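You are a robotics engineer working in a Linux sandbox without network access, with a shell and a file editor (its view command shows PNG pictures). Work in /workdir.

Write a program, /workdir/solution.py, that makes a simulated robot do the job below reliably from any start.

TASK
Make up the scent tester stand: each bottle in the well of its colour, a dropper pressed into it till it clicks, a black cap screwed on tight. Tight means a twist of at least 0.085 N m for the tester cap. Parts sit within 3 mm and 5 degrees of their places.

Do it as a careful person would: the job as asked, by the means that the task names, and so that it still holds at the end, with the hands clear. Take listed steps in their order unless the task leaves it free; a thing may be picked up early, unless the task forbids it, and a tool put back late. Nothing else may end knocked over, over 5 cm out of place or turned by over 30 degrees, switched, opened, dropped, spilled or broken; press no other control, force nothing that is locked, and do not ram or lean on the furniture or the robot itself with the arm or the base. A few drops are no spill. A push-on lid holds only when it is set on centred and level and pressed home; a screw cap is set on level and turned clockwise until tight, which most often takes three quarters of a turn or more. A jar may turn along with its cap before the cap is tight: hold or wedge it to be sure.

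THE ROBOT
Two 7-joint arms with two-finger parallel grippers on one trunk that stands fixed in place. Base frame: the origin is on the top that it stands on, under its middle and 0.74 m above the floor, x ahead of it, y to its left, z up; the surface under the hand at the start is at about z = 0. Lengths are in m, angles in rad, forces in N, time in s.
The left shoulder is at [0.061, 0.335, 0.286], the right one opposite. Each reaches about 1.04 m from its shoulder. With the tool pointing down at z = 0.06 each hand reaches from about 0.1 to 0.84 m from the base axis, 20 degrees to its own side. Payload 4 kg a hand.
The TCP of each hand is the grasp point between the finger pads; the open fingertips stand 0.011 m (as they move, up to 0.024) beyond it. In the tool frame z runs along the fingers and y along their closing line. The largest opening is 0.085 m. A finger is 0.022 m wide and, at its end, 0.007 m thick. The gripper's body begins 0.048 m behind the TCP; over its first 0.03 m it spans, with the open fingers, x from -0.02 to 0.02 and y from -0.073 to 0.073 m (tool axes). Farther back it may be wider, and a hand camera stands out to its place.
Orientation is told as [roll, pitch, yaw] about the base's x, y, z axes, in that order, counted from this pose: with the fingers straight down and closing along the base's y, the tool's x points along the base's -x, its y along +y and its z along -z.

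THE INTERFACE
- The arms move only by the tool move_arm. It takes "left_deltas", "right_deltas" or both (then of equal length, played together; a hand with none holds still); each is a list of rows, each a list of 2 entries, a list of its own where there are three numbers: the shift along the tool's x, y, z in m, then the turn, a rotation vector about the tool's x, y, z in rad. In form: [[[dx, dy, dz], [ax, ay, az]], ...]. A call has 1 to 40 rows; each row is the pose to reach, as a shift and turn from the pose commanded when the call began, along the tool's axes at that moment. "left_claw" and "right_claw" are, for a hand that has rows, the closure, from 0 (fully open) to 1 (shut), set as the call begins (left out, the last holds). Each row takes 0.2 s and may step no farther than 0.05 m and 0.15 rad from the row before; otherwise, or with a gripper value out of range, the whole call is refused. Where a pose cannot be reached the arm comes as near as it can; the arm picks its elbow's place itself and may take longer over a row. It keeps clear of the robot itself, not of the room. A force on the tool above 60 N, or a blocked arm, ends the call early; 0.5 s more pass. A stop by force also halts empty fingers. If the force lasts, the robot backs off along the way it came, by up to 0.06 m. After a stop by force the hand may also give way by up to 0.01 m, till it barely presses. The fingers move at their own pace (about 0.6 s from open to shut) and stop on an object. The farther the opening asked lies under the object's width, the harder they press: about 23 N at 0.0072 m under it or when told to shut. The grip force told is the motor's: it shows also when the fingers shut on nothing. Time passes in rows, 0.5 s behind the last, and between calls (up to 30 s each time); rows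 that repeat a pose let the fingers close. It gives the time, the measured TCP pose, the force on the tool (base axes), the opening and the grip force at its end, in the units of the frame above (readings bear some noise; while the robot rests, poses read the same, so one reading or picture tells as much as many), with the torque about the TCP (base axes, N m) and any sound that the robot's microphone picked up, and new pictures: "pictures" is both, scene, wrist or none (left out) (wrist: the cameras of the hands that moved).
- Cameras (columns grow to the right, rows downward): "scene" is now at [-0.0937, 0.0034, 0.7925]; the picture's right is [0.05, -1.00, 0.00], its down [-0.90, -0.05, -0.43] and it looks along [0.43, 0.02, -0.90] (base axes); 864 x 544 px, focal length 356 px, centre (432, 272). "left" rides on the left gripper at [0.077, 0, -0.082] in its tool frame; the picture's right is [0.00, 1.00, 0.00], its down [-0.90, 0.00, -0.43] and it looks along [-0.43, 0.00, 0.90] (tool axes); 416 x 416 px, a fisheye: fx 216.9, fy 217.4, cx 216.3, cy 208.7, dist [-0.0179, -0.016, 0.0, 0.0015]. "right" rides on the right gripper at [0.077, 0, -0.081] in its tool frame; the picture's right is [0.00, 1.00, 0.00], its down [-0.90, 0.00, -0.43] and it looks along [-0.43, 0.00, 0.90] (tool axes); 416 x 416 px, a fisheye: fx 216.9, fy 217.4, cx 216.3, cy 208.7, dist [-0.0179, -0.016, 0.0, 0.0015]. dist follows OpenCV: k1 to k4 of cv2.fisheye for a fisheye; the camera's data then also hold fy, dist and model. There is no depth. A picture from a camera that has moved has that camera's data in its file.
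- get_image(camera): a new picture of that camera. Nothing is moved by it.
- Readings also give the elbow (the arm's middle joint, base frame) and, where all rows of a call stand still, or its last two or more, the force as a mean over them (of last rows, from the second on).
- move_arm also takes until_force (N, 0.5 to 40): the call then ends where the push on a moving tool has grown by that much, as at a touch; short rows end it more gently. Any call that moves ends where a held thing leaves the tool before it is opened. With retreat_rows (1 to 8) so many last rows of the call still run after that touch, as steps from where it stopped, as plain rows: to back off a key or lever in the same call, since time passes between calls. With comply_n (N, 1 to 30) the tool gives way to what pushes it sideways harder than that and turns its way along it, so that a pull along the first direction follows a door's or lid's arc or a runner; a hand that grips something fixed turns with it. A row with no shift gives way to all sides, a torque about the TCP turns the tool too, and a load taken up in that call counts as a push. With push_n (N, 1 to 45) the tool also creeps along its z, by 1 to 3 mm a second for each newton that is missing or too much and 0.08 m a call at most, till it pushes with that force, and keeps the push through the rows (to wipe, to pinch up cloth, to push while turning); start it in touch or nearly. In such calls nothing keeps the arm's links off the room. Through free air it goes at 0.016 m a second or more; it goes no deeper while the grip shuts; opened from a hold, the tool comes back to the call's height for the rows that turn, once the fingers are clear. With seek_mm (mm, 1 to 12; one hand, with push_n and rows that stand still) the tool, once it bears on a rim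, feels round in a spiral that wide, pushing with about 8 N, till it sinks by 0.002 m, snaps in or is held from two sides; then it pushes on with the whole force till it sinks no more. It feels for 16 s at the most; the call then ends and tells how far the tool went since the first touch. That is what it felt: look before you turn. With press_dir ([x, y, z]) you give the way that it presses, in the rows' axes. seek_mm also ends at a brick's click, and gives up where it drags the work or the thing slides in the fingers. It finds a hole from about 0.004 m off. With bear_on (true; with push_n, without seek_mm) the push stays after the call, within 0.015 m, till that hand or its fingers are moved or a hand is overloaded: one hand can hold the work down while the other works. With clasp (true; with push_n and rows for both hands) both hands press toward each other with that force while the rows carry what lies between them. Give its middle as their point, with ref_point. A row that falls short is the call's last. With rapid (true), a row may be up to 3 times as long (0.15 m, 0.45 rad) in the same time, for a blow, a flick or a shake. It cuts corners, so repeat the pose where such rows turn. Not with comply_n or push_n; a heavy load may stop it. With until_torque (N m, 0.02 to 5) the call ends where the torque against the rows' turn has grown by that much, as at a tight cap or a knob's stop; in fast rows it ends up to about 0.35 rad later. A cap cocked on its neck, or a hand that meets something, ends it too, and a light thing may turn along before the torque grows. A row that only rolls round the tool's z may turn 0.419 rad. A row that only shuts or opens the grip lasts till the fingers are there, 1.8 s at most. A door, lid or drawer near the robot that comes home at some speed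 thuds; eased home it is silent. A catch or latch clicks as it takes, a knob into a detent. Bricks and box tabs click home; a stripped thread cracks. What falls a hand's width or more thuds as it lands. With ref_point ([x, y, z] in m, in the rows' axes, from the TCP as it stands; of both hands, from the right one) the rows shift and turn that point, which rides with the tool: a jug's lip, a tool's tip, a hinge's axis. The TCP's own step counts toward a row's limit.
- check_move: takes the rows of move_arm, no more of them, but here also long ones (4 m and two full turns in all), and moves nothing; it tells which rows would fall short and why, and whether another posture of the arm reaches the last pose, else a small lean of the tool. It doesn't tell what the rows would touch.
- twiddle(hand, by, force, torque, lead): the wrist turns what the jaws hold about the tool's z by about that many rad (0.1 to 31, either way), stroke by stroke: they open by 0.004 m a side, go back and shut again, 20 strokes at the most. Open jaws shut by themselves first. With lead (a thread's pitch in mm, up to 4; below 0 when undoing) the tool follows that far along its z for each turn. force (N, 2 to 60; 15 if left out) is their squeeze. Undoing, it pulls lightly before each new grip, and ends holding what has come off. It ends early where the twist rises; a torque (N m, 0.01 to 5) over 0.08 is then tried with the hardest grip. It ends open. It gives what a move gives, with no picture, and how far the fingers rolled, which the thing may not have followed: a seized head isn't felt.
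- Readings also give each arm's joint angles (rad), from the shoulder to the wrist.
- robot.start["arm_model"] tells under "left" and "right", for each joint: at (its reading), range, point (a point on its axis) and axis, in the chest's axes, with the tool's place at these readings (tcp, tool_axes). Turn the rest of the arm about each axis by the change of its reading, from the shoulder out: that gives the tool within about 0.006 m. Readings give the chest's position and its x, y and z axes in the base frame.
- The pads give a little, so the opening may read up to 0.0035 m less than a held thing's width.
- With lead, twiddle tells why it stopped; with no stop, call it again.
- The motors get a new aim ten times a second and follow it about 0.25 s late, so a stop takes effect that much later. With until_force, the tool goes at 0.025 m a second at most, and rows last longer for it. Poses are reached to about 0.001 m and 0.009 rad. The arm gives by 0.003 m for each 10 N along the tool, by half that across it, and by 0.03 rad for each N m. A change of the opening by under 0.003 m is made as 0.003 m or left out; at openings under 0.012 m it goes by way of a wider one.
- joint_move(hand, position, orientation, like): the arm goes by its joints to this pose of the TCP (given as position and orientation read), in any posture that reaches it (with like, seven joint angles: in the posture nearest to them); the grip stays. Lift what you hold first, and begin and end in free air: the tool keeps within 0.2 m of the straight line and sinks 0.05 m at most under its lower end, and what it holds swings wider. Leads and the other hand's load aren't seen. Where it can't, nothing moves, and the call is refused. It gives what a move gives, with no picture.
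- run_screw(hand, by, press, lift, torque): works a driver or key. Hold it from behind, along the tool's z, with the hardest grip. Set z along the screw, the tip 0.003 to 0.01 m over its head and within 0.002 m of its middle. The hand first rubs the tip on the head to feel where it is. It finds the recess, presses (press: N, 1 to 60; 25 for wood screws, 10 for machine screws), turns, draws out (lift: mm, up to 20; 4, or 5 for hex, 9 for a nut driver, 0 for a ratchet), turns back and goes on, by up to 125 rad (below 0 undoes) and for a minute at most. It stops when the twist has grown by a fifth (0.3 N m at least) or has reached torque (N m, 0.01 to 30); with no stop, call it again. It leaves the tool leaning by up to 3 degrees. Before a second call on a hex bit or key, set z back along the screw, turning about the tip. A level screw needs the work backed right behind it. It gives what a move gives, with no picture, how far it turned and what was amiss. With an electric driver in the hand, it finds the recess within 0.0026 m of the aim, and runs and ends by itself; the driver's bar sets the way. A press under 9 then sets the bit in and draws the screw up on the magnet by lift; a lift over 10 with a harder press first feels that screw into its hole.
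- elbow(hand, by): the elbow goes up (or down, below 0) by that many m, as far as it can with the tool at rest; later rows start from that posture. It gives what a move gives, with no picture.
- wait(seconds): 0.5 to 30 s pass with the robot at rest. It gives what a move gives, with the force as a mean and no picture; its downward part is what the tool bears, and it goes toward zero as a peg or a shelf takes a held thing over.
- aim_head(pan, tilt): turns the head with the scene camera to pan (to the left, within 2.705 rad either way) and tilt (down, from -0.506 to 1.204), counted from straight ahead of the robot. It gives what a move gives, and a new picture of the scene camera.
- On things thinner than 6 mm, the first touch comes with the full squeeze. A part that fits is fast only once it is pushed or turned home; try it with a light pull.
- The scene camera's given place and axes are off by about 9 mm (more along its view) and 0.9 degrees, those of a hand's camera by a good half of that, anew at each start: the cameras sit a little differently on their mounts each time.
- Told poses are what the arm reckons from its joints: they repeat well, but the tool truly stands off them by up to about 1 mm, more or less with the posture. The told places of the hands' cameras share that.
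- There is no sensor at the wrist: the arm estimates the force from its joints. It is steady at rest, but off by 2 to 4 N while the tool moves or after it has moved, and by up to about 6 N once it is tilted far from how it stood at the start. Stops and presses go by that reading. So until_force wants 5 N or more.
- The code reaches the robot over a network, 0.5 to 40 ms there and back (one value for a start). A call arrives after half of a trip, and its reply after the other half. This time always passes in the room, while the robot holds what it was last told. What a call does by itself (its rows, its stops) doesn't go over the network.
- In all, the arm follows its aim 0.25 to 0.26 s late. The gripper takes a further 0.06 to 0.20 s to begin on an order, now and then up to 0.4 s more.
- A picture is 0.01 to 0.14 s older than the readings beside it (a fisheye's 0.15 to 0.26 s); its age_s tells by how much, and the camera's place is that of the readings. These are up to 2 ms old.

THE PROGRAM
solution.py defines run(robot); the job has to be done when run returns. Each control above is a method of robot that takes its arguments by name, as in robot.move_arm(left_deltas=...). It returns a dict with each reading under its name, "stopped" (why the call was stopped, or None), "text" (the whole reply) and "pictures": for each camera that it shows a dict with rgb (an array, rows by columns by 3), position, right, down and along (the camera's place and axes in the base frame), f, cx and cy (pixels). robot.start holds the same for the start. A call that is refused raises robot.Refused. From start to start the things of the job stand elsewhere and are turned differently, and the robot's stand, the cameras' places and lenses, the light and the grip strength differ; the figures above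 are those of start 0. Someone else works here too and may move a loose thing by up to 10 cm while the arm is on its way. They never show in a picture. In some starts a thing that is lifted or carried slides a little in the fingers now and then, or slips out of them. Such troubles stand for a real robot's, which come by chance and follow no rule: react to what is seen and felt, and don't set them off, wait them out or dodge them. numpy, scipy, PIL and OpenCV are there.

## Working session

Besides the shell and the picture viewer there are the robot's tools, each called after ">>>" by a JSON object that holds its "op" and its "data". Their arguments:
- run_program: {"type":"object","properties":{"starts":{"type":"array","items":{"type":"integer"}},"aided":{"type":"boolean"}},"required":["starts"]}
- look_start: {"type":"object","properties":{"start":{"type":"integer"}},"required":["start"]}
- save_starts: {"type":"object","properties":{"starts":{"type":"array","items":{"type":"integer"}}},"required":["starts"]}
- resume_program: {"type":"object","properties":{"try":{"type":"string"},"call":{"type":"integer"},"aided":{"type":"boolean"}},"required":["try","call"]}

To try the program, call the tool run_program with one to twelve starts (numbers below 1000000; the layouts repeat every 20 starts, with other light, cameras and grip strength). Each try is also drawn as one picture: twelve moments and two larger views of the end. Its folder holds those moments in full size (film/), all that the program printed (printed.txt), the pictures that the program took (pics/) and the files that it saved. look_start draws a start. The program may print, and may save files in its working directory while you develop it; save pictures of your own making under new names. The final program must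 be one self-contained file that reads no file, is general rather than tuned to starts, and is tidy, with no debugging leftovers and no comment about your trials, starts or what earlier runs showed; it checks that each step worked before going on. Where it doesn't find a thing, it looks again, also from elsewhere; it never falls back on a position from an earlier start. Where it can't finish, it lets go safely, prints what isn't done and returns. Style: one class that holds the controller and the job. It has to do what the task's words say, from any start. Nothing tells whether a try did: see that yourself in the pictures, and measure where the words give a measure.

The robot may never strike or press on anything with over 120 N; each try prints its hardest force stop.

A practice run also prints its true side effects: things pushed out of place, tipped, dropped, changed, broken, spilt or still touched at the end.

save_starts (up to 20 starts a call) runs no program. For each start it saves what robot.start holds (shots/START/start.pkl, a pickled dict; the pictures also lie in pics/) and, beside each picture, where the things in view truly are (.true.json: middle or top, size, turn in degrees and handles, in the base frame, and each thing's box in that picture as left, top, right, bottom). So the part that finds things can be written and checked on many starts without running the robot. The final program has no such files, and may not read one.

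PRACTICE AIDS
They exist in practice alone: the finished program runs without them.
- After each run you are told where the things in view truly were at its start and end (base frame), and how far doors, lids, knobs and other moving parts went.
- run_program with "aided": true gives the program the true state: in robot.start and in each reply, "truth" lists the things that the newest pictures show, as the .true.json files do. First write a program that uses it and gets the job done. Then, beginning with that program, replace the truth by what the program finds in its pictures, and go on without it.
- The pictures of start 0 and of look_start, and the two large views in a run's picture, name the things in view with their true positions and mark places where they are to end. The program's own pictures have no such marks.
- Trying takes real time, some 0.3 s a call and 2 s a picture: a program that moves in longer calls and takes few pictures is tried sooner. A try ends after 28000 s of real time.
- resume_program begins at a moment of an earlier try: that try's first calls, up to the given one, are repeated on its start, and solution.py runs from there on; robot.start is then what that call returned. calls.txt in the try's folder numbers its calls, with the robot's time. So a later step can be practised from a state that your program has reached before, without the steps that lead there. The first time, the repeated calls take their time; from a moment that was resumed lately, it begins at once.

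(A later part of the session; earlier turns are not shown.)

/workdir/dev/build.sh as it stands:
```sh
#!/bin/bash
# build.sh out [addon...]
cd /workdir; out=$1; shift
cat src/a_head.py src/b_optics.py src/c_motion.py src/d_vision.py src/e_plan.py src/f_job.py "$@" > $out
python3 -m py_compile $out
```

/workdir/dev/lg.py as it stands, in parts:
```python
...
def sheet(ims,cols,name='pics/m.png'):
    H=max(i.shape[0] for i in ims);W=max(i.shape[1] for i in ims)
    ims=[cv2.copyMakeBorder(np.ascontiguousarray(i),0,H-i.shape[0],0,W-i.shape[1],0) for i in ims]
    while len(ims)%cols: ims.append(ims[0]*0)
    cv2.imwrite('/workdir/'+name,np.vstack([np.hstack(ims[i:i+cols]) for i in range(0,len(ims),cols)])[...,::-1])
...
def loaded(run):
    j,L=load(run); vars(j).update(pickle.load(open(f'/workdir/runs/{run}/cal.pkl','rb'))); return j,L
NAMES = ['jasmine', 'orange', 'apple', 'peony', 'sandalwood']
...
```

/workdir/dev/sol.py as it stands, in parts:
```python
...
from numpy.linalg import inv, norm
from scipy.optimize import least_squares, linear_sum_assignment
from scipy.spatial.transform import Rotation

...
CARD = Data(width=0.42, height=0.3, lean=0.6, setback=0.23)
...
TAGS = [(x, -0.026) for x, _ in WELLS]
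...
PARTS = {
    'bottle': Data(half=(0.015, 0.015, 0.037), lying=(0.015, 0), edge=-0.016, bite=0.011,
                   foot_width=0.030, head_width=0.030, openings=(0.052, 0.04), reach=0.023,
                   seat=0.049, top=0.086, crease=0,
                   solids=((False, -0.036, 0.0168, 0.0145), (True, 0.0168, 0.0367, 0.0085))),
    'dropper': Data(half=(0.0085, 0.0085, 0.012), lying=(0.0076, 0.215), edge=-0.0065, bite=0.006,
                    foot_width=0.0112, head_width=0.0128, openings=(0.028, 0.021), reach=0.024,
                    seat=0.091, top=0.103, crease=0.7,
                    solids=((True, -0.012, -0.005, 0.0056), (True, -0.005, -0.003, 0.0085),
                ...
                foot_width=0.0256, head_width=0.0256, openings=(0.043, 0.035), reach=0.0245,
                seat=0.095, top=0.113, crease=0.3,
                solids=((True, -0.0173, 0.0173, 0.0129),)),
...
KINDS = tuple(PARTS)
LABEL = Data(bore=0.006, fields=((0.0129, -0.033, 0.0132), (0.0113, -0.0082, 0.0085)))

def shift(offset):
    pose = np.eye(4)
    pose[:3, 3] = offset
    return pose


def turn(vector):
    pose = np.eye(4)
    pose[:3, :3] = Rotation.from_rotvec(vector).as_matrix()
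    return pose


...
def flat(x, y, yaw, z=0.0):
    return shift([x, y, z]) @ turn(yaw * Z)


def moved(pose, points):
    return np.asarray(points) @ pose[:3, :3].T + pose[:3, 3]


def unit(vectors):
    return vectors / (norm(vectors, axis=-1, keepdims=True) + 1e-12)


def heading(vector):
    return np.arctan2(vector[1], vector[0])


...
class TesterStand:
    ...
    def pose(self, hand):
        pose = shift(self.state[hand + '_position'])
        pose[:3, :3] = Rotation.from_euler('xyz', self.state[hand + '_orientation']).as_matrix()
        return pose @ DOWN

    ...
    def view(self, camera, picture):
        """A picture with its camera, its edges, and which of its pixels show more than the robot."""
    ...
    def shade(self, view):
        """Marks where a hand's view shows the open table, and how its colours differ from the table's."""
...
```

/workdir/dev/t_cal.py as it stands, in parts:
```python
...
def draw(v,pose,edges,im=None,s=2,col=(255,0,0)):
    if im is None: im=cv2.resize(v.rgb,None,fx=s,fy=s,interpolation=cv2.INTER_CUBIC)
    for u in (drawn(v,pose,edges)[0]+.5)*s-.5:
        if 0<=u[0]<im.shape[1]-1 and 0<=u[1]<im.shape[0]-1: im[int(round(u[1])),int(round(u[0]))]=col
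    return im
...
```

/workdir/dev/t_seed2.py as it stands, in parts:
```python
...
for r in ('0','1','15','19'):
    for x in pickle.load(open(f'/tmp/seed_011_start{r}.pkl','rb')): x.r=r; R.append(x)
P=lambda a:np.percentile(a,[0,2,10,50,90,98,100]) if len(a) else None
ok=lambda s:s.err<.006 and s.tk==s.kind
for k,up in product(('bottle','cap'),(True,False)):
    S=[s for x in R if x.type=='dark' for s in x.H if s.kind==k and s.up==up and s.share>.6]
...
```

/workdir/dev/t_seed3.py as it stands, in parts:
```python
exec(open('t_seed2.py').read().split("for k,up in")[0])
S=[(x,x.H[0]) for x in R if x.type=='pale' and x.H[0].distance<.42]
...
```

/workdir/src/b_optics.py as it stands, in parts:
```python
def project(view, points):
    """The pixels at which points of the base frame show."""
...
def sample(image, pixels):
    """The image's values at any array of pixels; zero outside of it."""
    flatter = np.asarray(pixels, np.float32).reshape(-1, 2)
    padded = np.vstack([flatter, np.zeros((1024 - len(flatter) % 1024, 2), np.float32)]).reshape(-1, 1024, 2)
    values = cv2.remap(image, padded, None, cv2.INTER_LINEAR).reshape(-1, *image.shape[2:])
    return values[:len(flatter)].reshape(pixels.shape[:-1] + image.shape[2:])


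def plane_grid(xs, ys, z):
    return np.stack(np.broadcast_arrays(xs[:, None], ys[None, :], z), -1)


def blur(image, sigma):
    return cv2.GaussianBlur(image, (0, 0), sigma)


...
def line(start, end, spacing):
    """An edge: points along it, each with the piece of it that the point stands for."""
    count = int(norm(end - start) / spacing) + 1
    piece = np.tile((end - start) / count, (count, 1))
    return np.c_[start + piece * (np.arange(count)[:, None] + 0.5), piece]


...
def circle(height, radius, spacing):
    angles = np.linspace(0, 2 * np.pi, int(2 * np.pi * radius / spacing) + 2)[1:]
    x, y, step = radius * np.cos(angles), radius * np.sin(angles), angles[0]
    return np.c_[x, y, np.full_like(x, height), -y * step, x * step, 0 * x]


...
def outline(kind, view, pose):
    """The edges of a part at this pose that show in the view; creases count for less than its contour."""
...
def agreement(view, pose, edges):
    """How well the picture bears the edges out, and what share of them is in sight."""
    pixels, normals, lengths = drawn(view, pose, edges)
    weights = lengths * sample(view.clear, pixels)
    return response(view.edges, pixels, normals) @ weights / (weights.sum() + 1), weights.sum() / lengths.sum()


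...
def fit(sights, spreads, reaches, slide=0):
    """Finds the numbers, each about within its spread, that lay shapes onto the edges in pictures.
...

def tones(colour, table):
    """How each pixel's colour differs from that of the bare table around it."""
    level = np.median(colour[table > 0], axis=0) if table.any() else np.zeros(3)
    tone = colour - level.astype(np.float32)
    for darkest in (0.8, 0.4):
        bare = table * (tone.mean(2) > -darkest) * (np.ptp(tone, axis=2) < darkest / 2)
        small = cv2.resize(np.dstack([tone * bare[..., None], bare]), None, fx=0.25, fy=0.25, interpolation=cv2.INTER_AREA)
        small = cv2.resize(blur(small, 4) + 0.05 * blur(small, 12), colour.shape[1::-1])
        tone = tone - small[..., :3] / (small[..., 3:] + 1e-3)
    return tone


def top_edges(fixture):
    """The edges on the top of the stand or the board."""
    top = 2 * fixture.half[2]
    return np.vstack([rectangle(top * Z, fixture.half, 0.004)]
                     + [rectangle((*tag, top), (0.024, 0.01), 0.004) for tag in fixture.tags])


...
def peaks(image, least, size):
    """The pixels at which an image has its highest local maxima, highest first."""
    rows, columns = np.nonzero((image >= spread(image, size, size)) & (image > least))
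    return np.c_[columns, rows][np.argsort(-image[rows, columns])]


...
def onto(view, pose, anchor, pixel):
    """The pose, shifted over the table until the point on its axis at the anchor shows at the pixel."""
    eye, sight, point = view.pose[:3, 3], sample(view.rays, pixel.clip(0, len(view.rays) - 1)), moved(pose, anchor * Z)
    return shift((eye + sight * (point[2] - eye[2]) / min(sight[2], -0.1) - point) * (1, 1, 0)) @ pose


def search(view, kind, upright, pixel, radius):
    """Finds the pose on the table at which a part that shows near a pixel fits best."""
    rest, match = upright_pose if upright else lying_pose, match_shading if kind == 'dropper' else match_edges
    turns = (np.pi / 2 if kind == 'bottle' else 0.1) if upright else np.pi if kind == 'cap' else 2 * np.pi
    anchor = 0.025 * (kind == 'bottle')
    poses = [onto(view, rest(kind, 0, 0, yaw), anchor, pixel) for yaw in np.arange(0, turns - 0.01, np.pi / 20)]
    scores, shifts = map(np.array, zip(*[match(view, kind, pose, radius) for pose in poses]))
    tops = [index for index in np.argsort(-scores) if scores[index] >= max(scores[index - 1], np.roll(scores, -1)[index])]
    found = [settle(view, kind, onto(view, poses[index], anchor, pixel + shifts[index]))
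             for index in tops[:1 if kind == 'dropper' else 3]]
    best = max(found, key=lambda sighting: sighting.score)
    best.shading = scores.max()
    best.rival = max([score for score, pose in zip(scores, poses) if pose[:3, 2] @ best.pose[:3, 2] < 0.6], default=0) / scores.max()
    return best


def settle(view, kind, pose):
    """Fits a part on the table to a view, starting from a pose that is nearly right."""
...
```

View /workdir/pics/m.png

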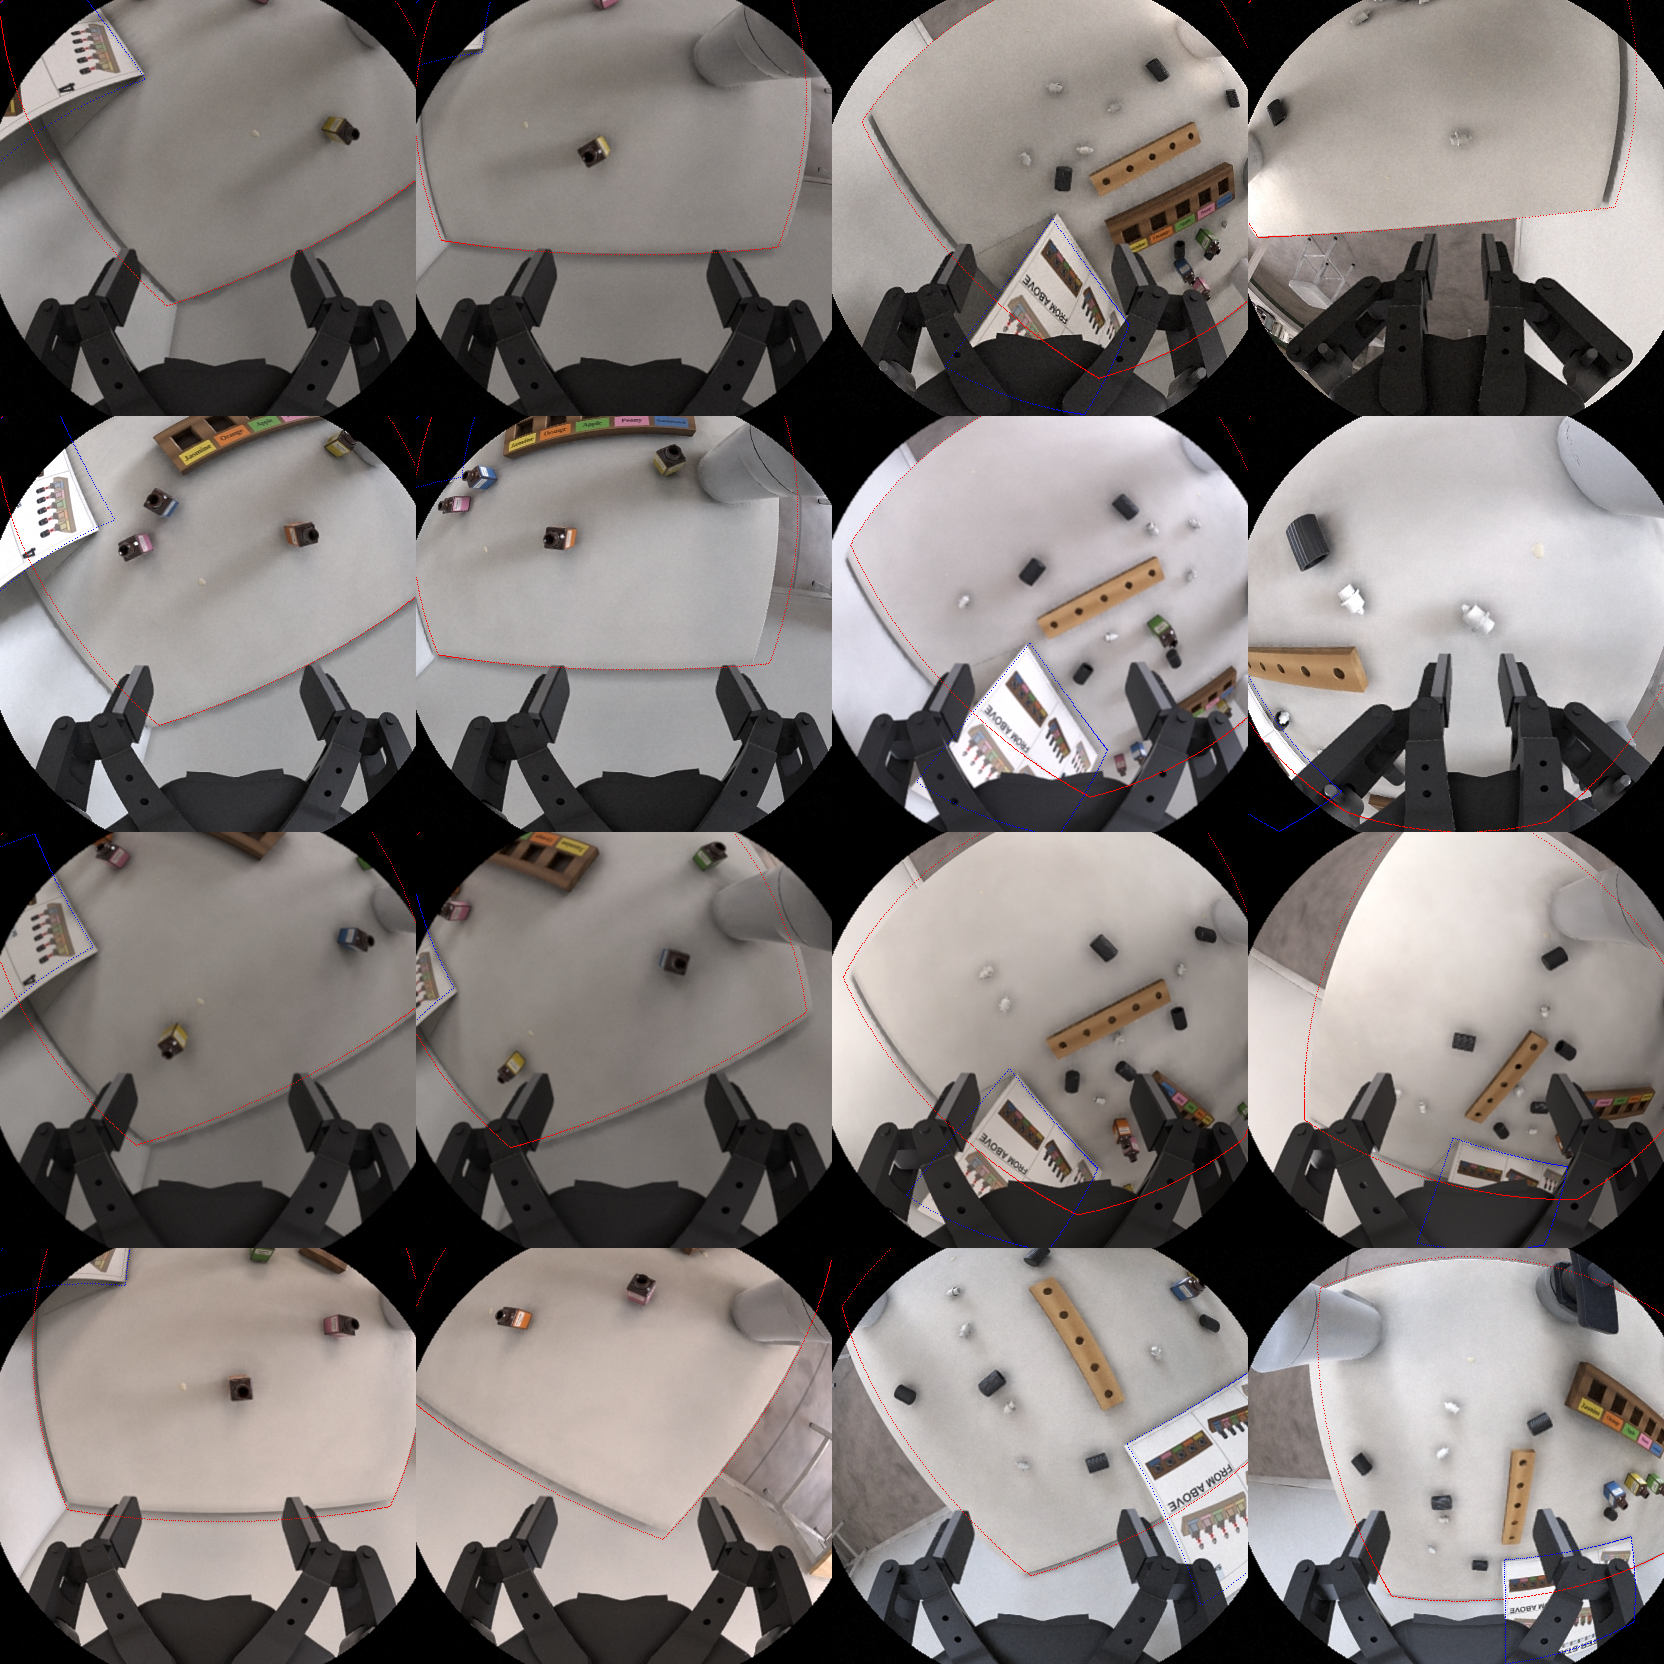

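```bash
cd /workdir/dev; cat > t_clue.py <<'E'
exec(open('t_seed2.py').read().split("for k,up in")[0])
J={r:loaded('011_start'+r) for r in ('0','1','15','19')}
def chroma(v,pts):
    t=np.median(sample(v.tone,project(v,pts)).reshape(-1,3),0); return t-t.mean()
hue=lambda c:np.degrees(np.arctan2((c[1]-c[2])*.866,c[0]-(c[1]+c[2])/2))
for r,(j,L) in J.items():
    for i in (6,7,10,11):
        v=view(j,L[i]); j.shade(v); C=[chroma(v,moved(j.stand,plane_grid(x+np.linspace(-.021,.021,9),y+np.linspace(-.008,.008,5),.03))) for x,y in TAGS]
        print(r,i,np.array([hue(c) for c in C]).round(),norm(C,axis=1))
B=[];C=[];last=None
for x in R:
    if x.type!='dark': continue
    for s in x.H:
        if not ok(s) or s.up!=(s.t['centre'][2]>.016): continue
        j,L=J[x.r]
        if last!=(x.r,x.i): v=view(j,L[x.i]); j.shade(v); last=(x.r,x.i)
        eye=moved(inv(s.pose),v.pose[:3,3])
        if s.kind=='bottle':
            for q in range(4):
                F=s.pose@turn(q*np.pi/2*Z); pts=moved(F,plane_grid(np.linspace(.012,.03,5),np.linspace(-.009,.009,5),.015)[...,::-1]*(1,1,-1)); slope=unit(v.pose[:3,3]-pts[2,2])@F[:3,0]
                if slope>.1: c=chroma(v,pts); B.append((NAMES.index(s.t['name'].split()[0]),slope,s.distance,hue(c),norm(c),sample(v.clear,project(v,pts)).mean()))
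        elif x.i<44 and s.score>.9:
            end=np.sign(eye[2]); slope=(abs(eye[2])-.0173)/norm(eye)
            disc=np.vstack([circle(end*.0173,rr,.002)[:,:3] for rr in (.002,.004,.006)])
            a=heading(eye)+np.linspace(-.9,.9,7); side=np.array([(.0129*np.cos(b),.0129*np.sin(b),z) for b in a for z in np.linspace(-.012,.012,5)])
            g=lambda p:sample(v.tone.mean(2),project(v,moved(s.pose,p)))
            yaw=np.radians(s.t['yaw']); mouth=(end*s.pose[:2,2])@(np.cos(yaw),np.sin(yaw))
            if slope>.05: C.append((mouth,slope,s.distance,np.median(g(disc)),np.median(g(side)),np.percentile(g(side),10),int(x.r)))
B=np.array(B);C=np.array(C)
for w in range(5):
    for lo,hi in((.1,.25),(.25,1)):
        b=B[(B[:,0]==w)&(B[:,1]>lo)&(B[:,1]<hi)&(B[:,5]>.95)]; print(NAMES[w],lo,len(b),P(b[:,3]),P(b[:,4]))
import matplotlib; matplotlib.use('Agg'); import matplotlib.pyplot as plt
f,ax=plt.subplots(1,3,figsize=(15,5))
for a,y in zip(ax,(C[:,3],C[:,3]-C[:,4],C[:,3]-C[:,5])): a.scatter(C[:,1]/C[:,2],y,c=C[:,0],cmap='coolwarm',s=14); a.grid()
f.savefig('/workdir/pics/m.png',dpi=90)
E
python3 t_clue.py
```

```text
0 6 [  56.   32.  105.  -50. -153.] [0.55 0.66 0.42 0.14 0.55]
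0 7 [  56.   34.  105.  -53. -152.] [0.57 0.71 0.43 0.08 0.56]
0 10 [  55.   34.  103.  -46. -150.] [0.64 0.71 0.41 0.16 0.56]
0 11 [  55.   34.  105.  -58. -153.] [0.62 0.7  0.45 0.08 0.62]
1 6 [  54.   33.  103.  -49. -151.] [0.66 0.77 0.4  0.13 0.5 ]
1 7 [  55.   34.  103.  -57. -153.] [0.69 0.8  0.43 0.08 0.55]
1 10 [  54.   34.  101.  -40. -152.] [0.68 0.76 0.42 0.14 0.52]
1 11 [  55.   34.  101.  -49. -152.] [0.68 0.77 0.42 0.11 0.54]
15 6 [  55.   35.   99.  -34. -152.] [0.66 0.79 0.43 0.15 0.49]
15 7 [  56.   35.  102.  -45. -152.] [0.72 0.79 0.43 0.1  0.48]
15 10 [  55.   35.   99.  -36. -152.] [0.66 0.79 0.43 0.14 0.49]
15 11 [  55.   36.  102.  -46. -152.] [0.7  0.82 0.43 0.08 0.46]
19 6 [  56.   35.  105.  -45. -151.] [0.64 0.76 0.42 0.13 0.54]
19 7 [  56.   35.  103.  -52. -152.] [0.67 0.79 0.44 0.11 0.6 ]
19 10 [  55.   34.  103.  -42. -152.] [0.66 0.74 0.42 0.17 0.52]
19 11 [  56.   33.  106.  -62. -151.] [0.64 0.74 0.4  0.13 0.56]
jasmine 0.1 19 [48.09 48.5  49.3  51.06 53.1  55.18 56.04] [0.18 0.2  0.24 0.37 0.43 0.46 0.47]
jasmine 0.25 34 [49.41 50.11 51.59 52.93 55.78 56.22 56.27] [0.42 0.43 0.49 0.6  0.66 0.68 0.68]
orange 0.1 13 [22.38 22.62 23.53 27.45 30.57 31.35 31.5 ] [0.28 0.29 0.31 0.42 0.6  0.61 0.62]
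orange 0.25 47 [27.02 28.48 29.88 31.95 34.25 35.32 35.62] [0.54 0.58 0.64 0.74 0.83 0.85 0.89]
apple 0.1 16 [ 89.36  89.49  89.98  97.38 101.02 102.57 103.12] [0.05 0.09 0.19 0.24 0.29 0.31 0.32]
apple 0.25 36 [ 89.75  91.31  92.74  96.34 102.08 103.98 104.93] [0.24 0.26 0.3  0.35 0.4  0.41 0.41]
peony 0.1 14 [-38.92 -36.5  -28.53 -20.   -15.68 -13.36 -12.58] [0.12 0.12 0.13 0.18 0.21 0.23 0.23]
peony 0.25 28 [-35.54 -34.2  -31.98 -28.   -18.9   -1.27  17.65] [0.16 0.18 0.21 0.25 0.28 0.29 0.3 ]
sandalwood 0.1 19 [-151.47 -150.55 -148.41 -146.39 -140.21 -139.11 -139.03] [0.12 0.13 0.15 0.27 0.4  0.43 0.44]
sandalwood 0.25 37 [-152.07 -151.65 -151.03 -149.76 -147.01 -145.23 -143.26] [0.29 0.31 0.37 0.48 0.58 0.58 0.58]Traceback (most recent call last):
  File "/workdir/dev/t_clue.py", line 33, in <module>
    import matplotlib; matplotlib.use('Agg'); import matplotlib.pyplot as plt
    ^^^^^^^^^^^^^^^^^
ModuleNotFoundError: No module named 'matplotlib'
```

```bash
cd /workdir/dev; python3 - <<'E'
s=open('t_clue.py').read()
s=s[:s.index('import matplotlib')]+'''
print(np.abs(C[:,0]).min())
for lo,hi in((0,.5),(.5,1),(1,1.5),(1.5,2.5),(2.5,9)):
    c=C[(C[:,1]/C[:,2]>lo)&(C[:,1]/C[:,2]<hi)]; m=c[c[:,0]>0]; k=c[c[:,0]<0]; print(lo,len(m),len(k))
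    for n,f in(('abs',lambda c:c[:,3]),('-med',lambda c:c[:,3]-c[:,4]),('-p10',lambda c:c[:,3]-c[:,5])): print('   ',n,P(f(m)),P(f(k)))
'''
s=s.replace("t=np.median(sample(v.tone,project(v,pts)).reshape(-1,3),0)","t=np.median(sample(v.colour,project(v,pts)).reshape(-1,3),0)-np.median(v.colour[v.table>0],axis=0)").replace('for i in (6,7,10,11)','for i in (7,10)')
open('t_clue.py','w').write(s)
E
python3 t_clue.py
```

```text
0 7 [  55.   35.   97.  -31. -153.] [0.66 0.78 0.45 0.26 0.5 ]
0 10 [  53.   33.   95.  -29. -150.] [0.68 0.76 0.43 0.27 0.51]
1 7 [  54.   34.   96.  -32. -149.] [0.71 0.82 0.42 0.26 0.47]
1 10 [  54.   34.   95.  -29. -149.] [0.68 0.79 0.41 0.26 0.46]
15 7 [  55.   35.   97.  -30. -148.] [0.74 0.82 0.42 0.26 0.42]
15 10 [  54.   35.   95.  -29. -149.] [0.68 0.81 0.42 0.26 0.45]
19 7 [  57.   35.  102.  -38. -150.] [0.69 0.79 0.43 0.26 0.55]
19 10 [  56.   34.  100.  -29. -151.] [0.68 0.77 0.42 0.26 0.48]
jasmine 0.1 19 [48.52 48.66 48.96 50.33 52.3  54.87 56.2 ] [0.22 0.24 0.27 0.41 0.47 0.5  0.52]
jasmine 0.25 34 [49.83 50.38 50.94 52.66 55.85 57.31 57.4 ] [0.46 0.47 0.53 0.64 0.69 0.71 0.72]
orange 0.1 13 [21.32 21.33 21.4  25.93 29.95 30.17 30.2 ] [0.32 0.32 0.33 0.46 0.62 0.65 0.65]
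orange 0.25 47 [26.73 28.39 29.27 31.8  33.77 34.77 35.15] [0.58 0.6  0.67 0.77 0.84 0.88 0.89]
apple 0.1 16 [ 89.51  90.98  94.48 100.91 104.63 107.95 109.36] [0.05 0.1  0.21 0.26 0.31 0.35 0.37]
apple 0.25 36 [ 89.37  91.44  93.87  98.14 103.59 107.79 108.92] [0.27 0.29 0.32 0.37 0.42 0.43 0.43]
peony 0.1 14 [-42.77 -39.76 -29.84 -21.94 -17.75 -16.65 -16.28] [0.15 0.15 0.16 0.2  0.26 0.26 0.26]
peony 0.25 28 [-48.41 -41.46 -31.2  -26.68 -20.85  -2.26  17.14] [0.17 0.19 0.24 0.29 0.31 0.31 0.32]
sandalwood 0.1 19 [-150.6  -150.11 -149.1  -146.02 -141.12 -140.14 -140.07] [0.14 0.15 0.17 0.32 0.46 0.5  0.51]
sandalwood 0.25 37 [-151.68 -151.35 -150.85 -149.51 -147.05 -145.86 -144.28] [0.31 0.34 0.39 0.53 0.61 0.62 0.63]
0.9981698148668576
0 17 8
    abs [-1.52 -1.49 -1.37 -0.91 -0.65 -0.59 -0.56] [-0.77 -0.76 -0.74 -0.68 -0.62 -0.6  -0.59]
    -med [-0.64 -0.54 -0.3   0.19  0.64  0.68  0.69] [0.28 0.29 0.31 0.42 0.55 0.56 0.57]
    -p10 [-0.46 -0.35 -0.1   0.39  0.76  0.81  0.83] [0.48 0.49 0.54 0.63 0.69 0.7  0.71]
0.5 19 16
    abs [-2.65 -2.65 -2.26 -1.79 -1.35 -1.08 -0.99] [-1.11 -1.1  -1.09 -0.9  -0.59 -0.58 -0.57]
    -med [-1.9  -1.89 -1.4  -0.8  -0.27 -0.07 -0.04] [-0.96 -0.79 -0.35  0.28  0.4   0.52  0.56]
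    -p10 [-1.73 -1.65 -1.1  -0.61 -0.04  0.05  0.07] [-0.23 -0.16  0.05  0.37  0.55  0.72  0.8 ]
1 25 21
    abs [-2.81 -2.81 -2.77 -2.39 -2.03 -1.93 -1.85] [-1.46 -1.43 -1.38 -1.2  -0.68 -0.66 -0.65]
    -med [-2.62 -2.58 -2.23 -1.4  -0.94 -0.82 -0.72] [-0.4  -0.39 -0.25 -0.07  0.21  0.24  0.24]
    -p10 [-1.86 -1.84 -1.68 -1.12 -0.85 -0.7  -0.57] [-0.31 -0.26 -0.13  0.1   0.37  0.38  0.39]
1.5 21 17
    abs [-3.09 -3.02 -2.91 -2.75 -2.25 -2.15 -2.14] [-1.5  -1.48 -1.44 -1.34 -1.03 -0.93 -0.91]
    -med [-2.15 -2.12 -2.04 -1.78 -1.18 -1.05 -1.01] [-0.53 -0.52 -0.48 -0.33 -0.01  0.21  0.28]
    -p10 [-1.94 -1.94 -1.89 -1.58 -1.09 -0.98 -0.92] [-0.43 -0.43 -0.39 -0.16  0.11  0.44  0.53]
2.5 1 0
    abs [-2.87 -2.87 -2.87 -2.87 -2.87 -2.87 -2.87] None
    -med [-1.91 -1.91 -1.91 -1.91 -1.91 -1.91 -1.91] None
    -p10 [-1.73 -1.73 -1.73 -1.73 -1.73 -1.73 -1.73] None
```

```bash
cd /workdir; python3 - <<'E'
s=open('src/b_optics.py').read()
# search / settle
i=s.index('def search(view')
s=s[:i]+'''def settle(view, kind, pose, slide=0):
    """Fits a part on the table to a view, starting from a pose that is nearly right."""
    def place(numbers):
        return shift(pose[:3, 3]) @ flat(*numbers) @ shift(-pose[:3, 3]) @ pose

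    pose = place(fit([(view, kind, place)], (0.003, 0.003, 0.15), (2.5, 1.5, 1), slide))
    score, share = agreement(view, pose, outline(kind, view, pose))
    return Data(kind=kind, pose=pose, worth=score / PARTS[kind].score * min(share / 0.6, 1),
                distance=norm(pose[:3, 3] - view.pose[:3, 3]))


def search(view, kind, upright, pixel):
    """Finds the pose on the table at which a part that shows near a pixel fits best; worth is about 1 if it is there."""
    rest, match = upright_pose if upright else lying_pose, match_shading if kind == 'dropper' else match_edges
    turns = (np.pi / 2 if kind == 'bottle' else 0.1) if upright else np.pi if kind == 'cap' else 2 * np.pi
    anchor = 0.025 * (kind == 'bottle')
    radius = int(view.focal[0] * 0.9 * PARTS[kind].half[0] / sample(view.range, pixel)) + 2
    poses = [onto(view, rest(kind, 0, 0, yaw), anchor, pixel) for yaw in np.arange(0, turns - 0.01, np.pi / 20)]
    scores, shifts = map(np.array, zip(*[match(view, kind, pose, radius) for pose in poses]))
    tops = [index for index in np.argsort(-scores) if scores[index] >= scores[[index - 1, (index + 1) % len(poses)]].max()]
    best = max((settle(view, kind, onto(view, poses[index], anchor, pixel + shifts[index]))
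                for index in tops[:1 if kind == 'dropper' else 3]), key=lambda sighting: sighting.worth)
    if kind == 'dropper':
        rivals = scores[[pose[:3, 2] @ best.pose[:3, 2] < 0.6 for pose in poses]]
        best.worth = (best.worth + scores.max() / best.distance / 0.75) / 2
        best.lead = 1 - rivals.max(initial=0) / (scores.max() + 1e-6)
    return best


def tint(view, points):
    """The colour at points of the base frame, as seen against that of the table."""
    return np.median(sample(view.colour, project(view, points)).reshape(-1, 3), axis=0) - view.white


def hue(view, points):
    colour = tint(view, points)
    return colour - colour.mean()


def label_clue(view, pose):
    """The hue of a bottle's label, the longer the better it shows."""
    clue, field = np.zeros(3), plane_grid(np.linspace(-0.03, -0.012, 5), np.linspace(-0.009, 0.009, 5), 0.015)[..., ::-1]
    for quarter in range(4):
        face = pose @ turn(quarter * np.pi / 2 * Z)
        points = moved(face, field)
        toward = view.pose[:3, 3] - points[2, 2]
        if sample(view.clear, project(view, points)).mean() > 0.9:
            clue += hue(view, points) * max(unit(toward) @ face[:3, 0] - 0.12, 0) / norm(toward)
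    return clue


def mouth_clue(view, pose):
    """A vector toward a cap's closed end, which is lighter than its mouth; the longer the surer."""
    eye, (radius, _, long) = moved(inv(pose), view.pose[:3, 3]), PARTS['cap'].half
    end = np.sign(eye[2])
    disc = moved(pose, np.vstack([circle(end * long, ring, 0.002)[:, :3] for ring in (0.002, 0.004, 0.006)]))
    side = moved(pose, [(radius * np.cos(angle), radius * np.sin(angle), z)
                        for angle, z in product(heading(eye) + np.linspace(-0.9, 0.9, 7), np.linspace(-0.012, 0.012, 5))])
    wall = np.percentile(sample(view.grey, project(view, side)), 10) - view.white.mean()
    weight = max((abs(eye[2]) - long) / (eye @ eye) - 0.7, 0) * (sample(view.clear, project(view, disc)).mean() > 0.7)
    return end * pose[:3, 2] * weight * np.clip(2 * tint(view, disc).mean() - wall + 2.2, -1, 1)


def dark_seeds(view, free):
    """The middles of dark patches that are large enough for a cap or a bottle's shoulder."""
    dark = cv2.morphologyEx(np.uint8((blur(view.tone.mean(2), 1) < -0.6) * free), cv2.MORPH_CLOSE, np.ones((3, 3)))
    return peaks(blur(cv2.distanceTransform(dark, cv2.DIST_L2, 5) * view.range / view.focal[0], 1), 0.005, 9)


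def pale_seeds(view, free):
    """The places at which pale ground shows shading that runs more than one way."""
    pale = cv2.erode(view.pale * free, np.ones((7, 7)))
    fine, coarse = (blur(view.grey * pale, sigma) / (blur(pale, sigma) + 1e-3) for sigma in (1, 2.5))
    down, right = np.array(np.gradient(fine - coarse)) * cv2.erode(pale, np.ones((3, 3)))
    across, along, mixed = (blur(values, 4) for values in (right * right, down * down, right * down))
    weaker = (across + along - np.hypot(across - along, 2 * mixed)) * pale
    return peaks(weaker, 6 * np.median(weaker[pale > 0]), 15)[:12] if pale.any() else []
'''
s=s.replace('''def tones(colour, table):
    """How each pixel's colour differs from that of the bare table around it."""
    level = np.median(colour[table > 0], axis=0) if table.any() else np.zeros(3)
    tone = colour - level.astype(np.float32)
''','''def tones(tone, table):
    """How each pixel's colour differs from that of the bare table around it."""
''').replace("colour.shape[1::-1])\n        tone = tone","tone.shape[1::-1])\n        tone = tone")
s=s.replace('''def top_edges(fixture):
    """The edges on the top of the stand or the board."""
''','''def card_edges():
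    """The rim of the instruction card and the lines that are printed on it."""
    half = CARD.width / 2
    return np.vstack([line(np.array((0, -half, z)), np.array((0, half, z)), 0.006) for z in (0, 0.138, 0.267, CARD.height)]
                     + [line(np.array((0, y, 0)), np.array((0, y, 0.267)), 0.006) for y in (-half, -0.067, 0.067, half)])


def top_edges(fixture):
    """The edges on the top of the stand or the board."""
''')
open('src/b_optics.py','w').write(s)

s=open('src/a_head.py').read()
s=s.replace("top=0.086, crease=0,","top=0.086, crease=0, score=0.8,").replace("top=0.103, crease=0.7,","top=0.103, crease=0.7, score=0.5,").replace("top=0.113, crease=0.3,","top=0.113, crease=0.3, score=1.35,")
s=s.replace("from scipy.optimize import least_squares, linear_sum_assignment\n","")
s=s.replace("LABEL = Data(bore=0.006,","LABEL = Data(bore=0.0058,")
open('src/a_head.py','w').write(s)
E
grep -n "cap_card\|find_card" src/*.py | head; cat > dev/t_card.py <<'E'
from t_cal import *
ims=[]
for r in ('19','15','1','0'):
    j,L=loaded('011_start'+r); V=[view(j,L[i]) for i in range(14)]
    E=card_edges(); S=[agreement(v,j.card,E)[1] for v in V]; print(r,np.array(S))
    for i in np.argsort(S)[::-1][:4]:
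        v=V[i]; place=lambda n:shift(j.card[:3,3])@flat(*n)@shift(-j.card[:3,3])@j.card
        n=fit([(v,E,place)],(.03,.03,.1),(6,4,3,2,1.5),20); print('   ',i,n*(1e3,1e3,57),'%.2f %.2f'%agreement(v,place(n),E))
        ims.append(draw(v,place(n),E,s=1))
sheet(ims[::2],4)
E
dev/build.sh dev/sol.py; cd dev; python3 t_card.py
```

```text
src/d_vision.py:55:    def find_card(self, view):
src/d_vision.py:161:        self.find_card(view)
19 [0.22 0.   0.59 0.44 0.23 0.47 0.43 0.32 0.18 0.08 0.31 0.   0.25 0.23]
    2 [-7.66 -1.1  -1.72] 0.57 0.59
    5 [-6.38  1.01 -1.72] 0.59 0.48
    3 [-4.74 -1.39 -1.8 ] 0.56 0.44
    6 [ -4.74 -10.68  -1.99] 0.53 0.44
15 [0.2  0.   0.41 0.07 0.29 0.57 0.38 0.05 0.   0.16 0.06 0.   0.35 0.2 ]
    5 [20.42  2.29 -3.41] 0.56 0.56
    2 [21.22 -1.99 -3.36] 0.65 0.44
    6 [20.88 -5.37 -3.55] 0.62 0.34
    12 [23.67 -1.14 -3.63] 0.62 0.33
1 [0.17 0.09 0.55 0.28 0.35 0.47 0.43 0.14 0.   0.1  0.11 0.   0.27 0.22]
    2 [-3.71 21.26 -0.19] 0.56 0.54
    5 [-4.98 19.81  0.01] 0.59 0.51
    6 [-0.86 17.89  0.46] 0.37 0.44
    4 [-2.44 19.09 -0.29] 0.66 0.34
0 [0.06 0.   0.52 0.37 0.29 0.41 0.29 0.15 0.   0.   0.39 0.14 0.   0.  ]
    2 [ 2.67 -7.37 -0.1 ] 0.73 0.51
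    5 [ 0.9  -4.79  0.2 ] 0.80 0.41
    10 [  5.06 -10.98  -0.31] 0.41 0.39
    3 [  6.27 -14.33  -0.12] 0.48 0.37
```

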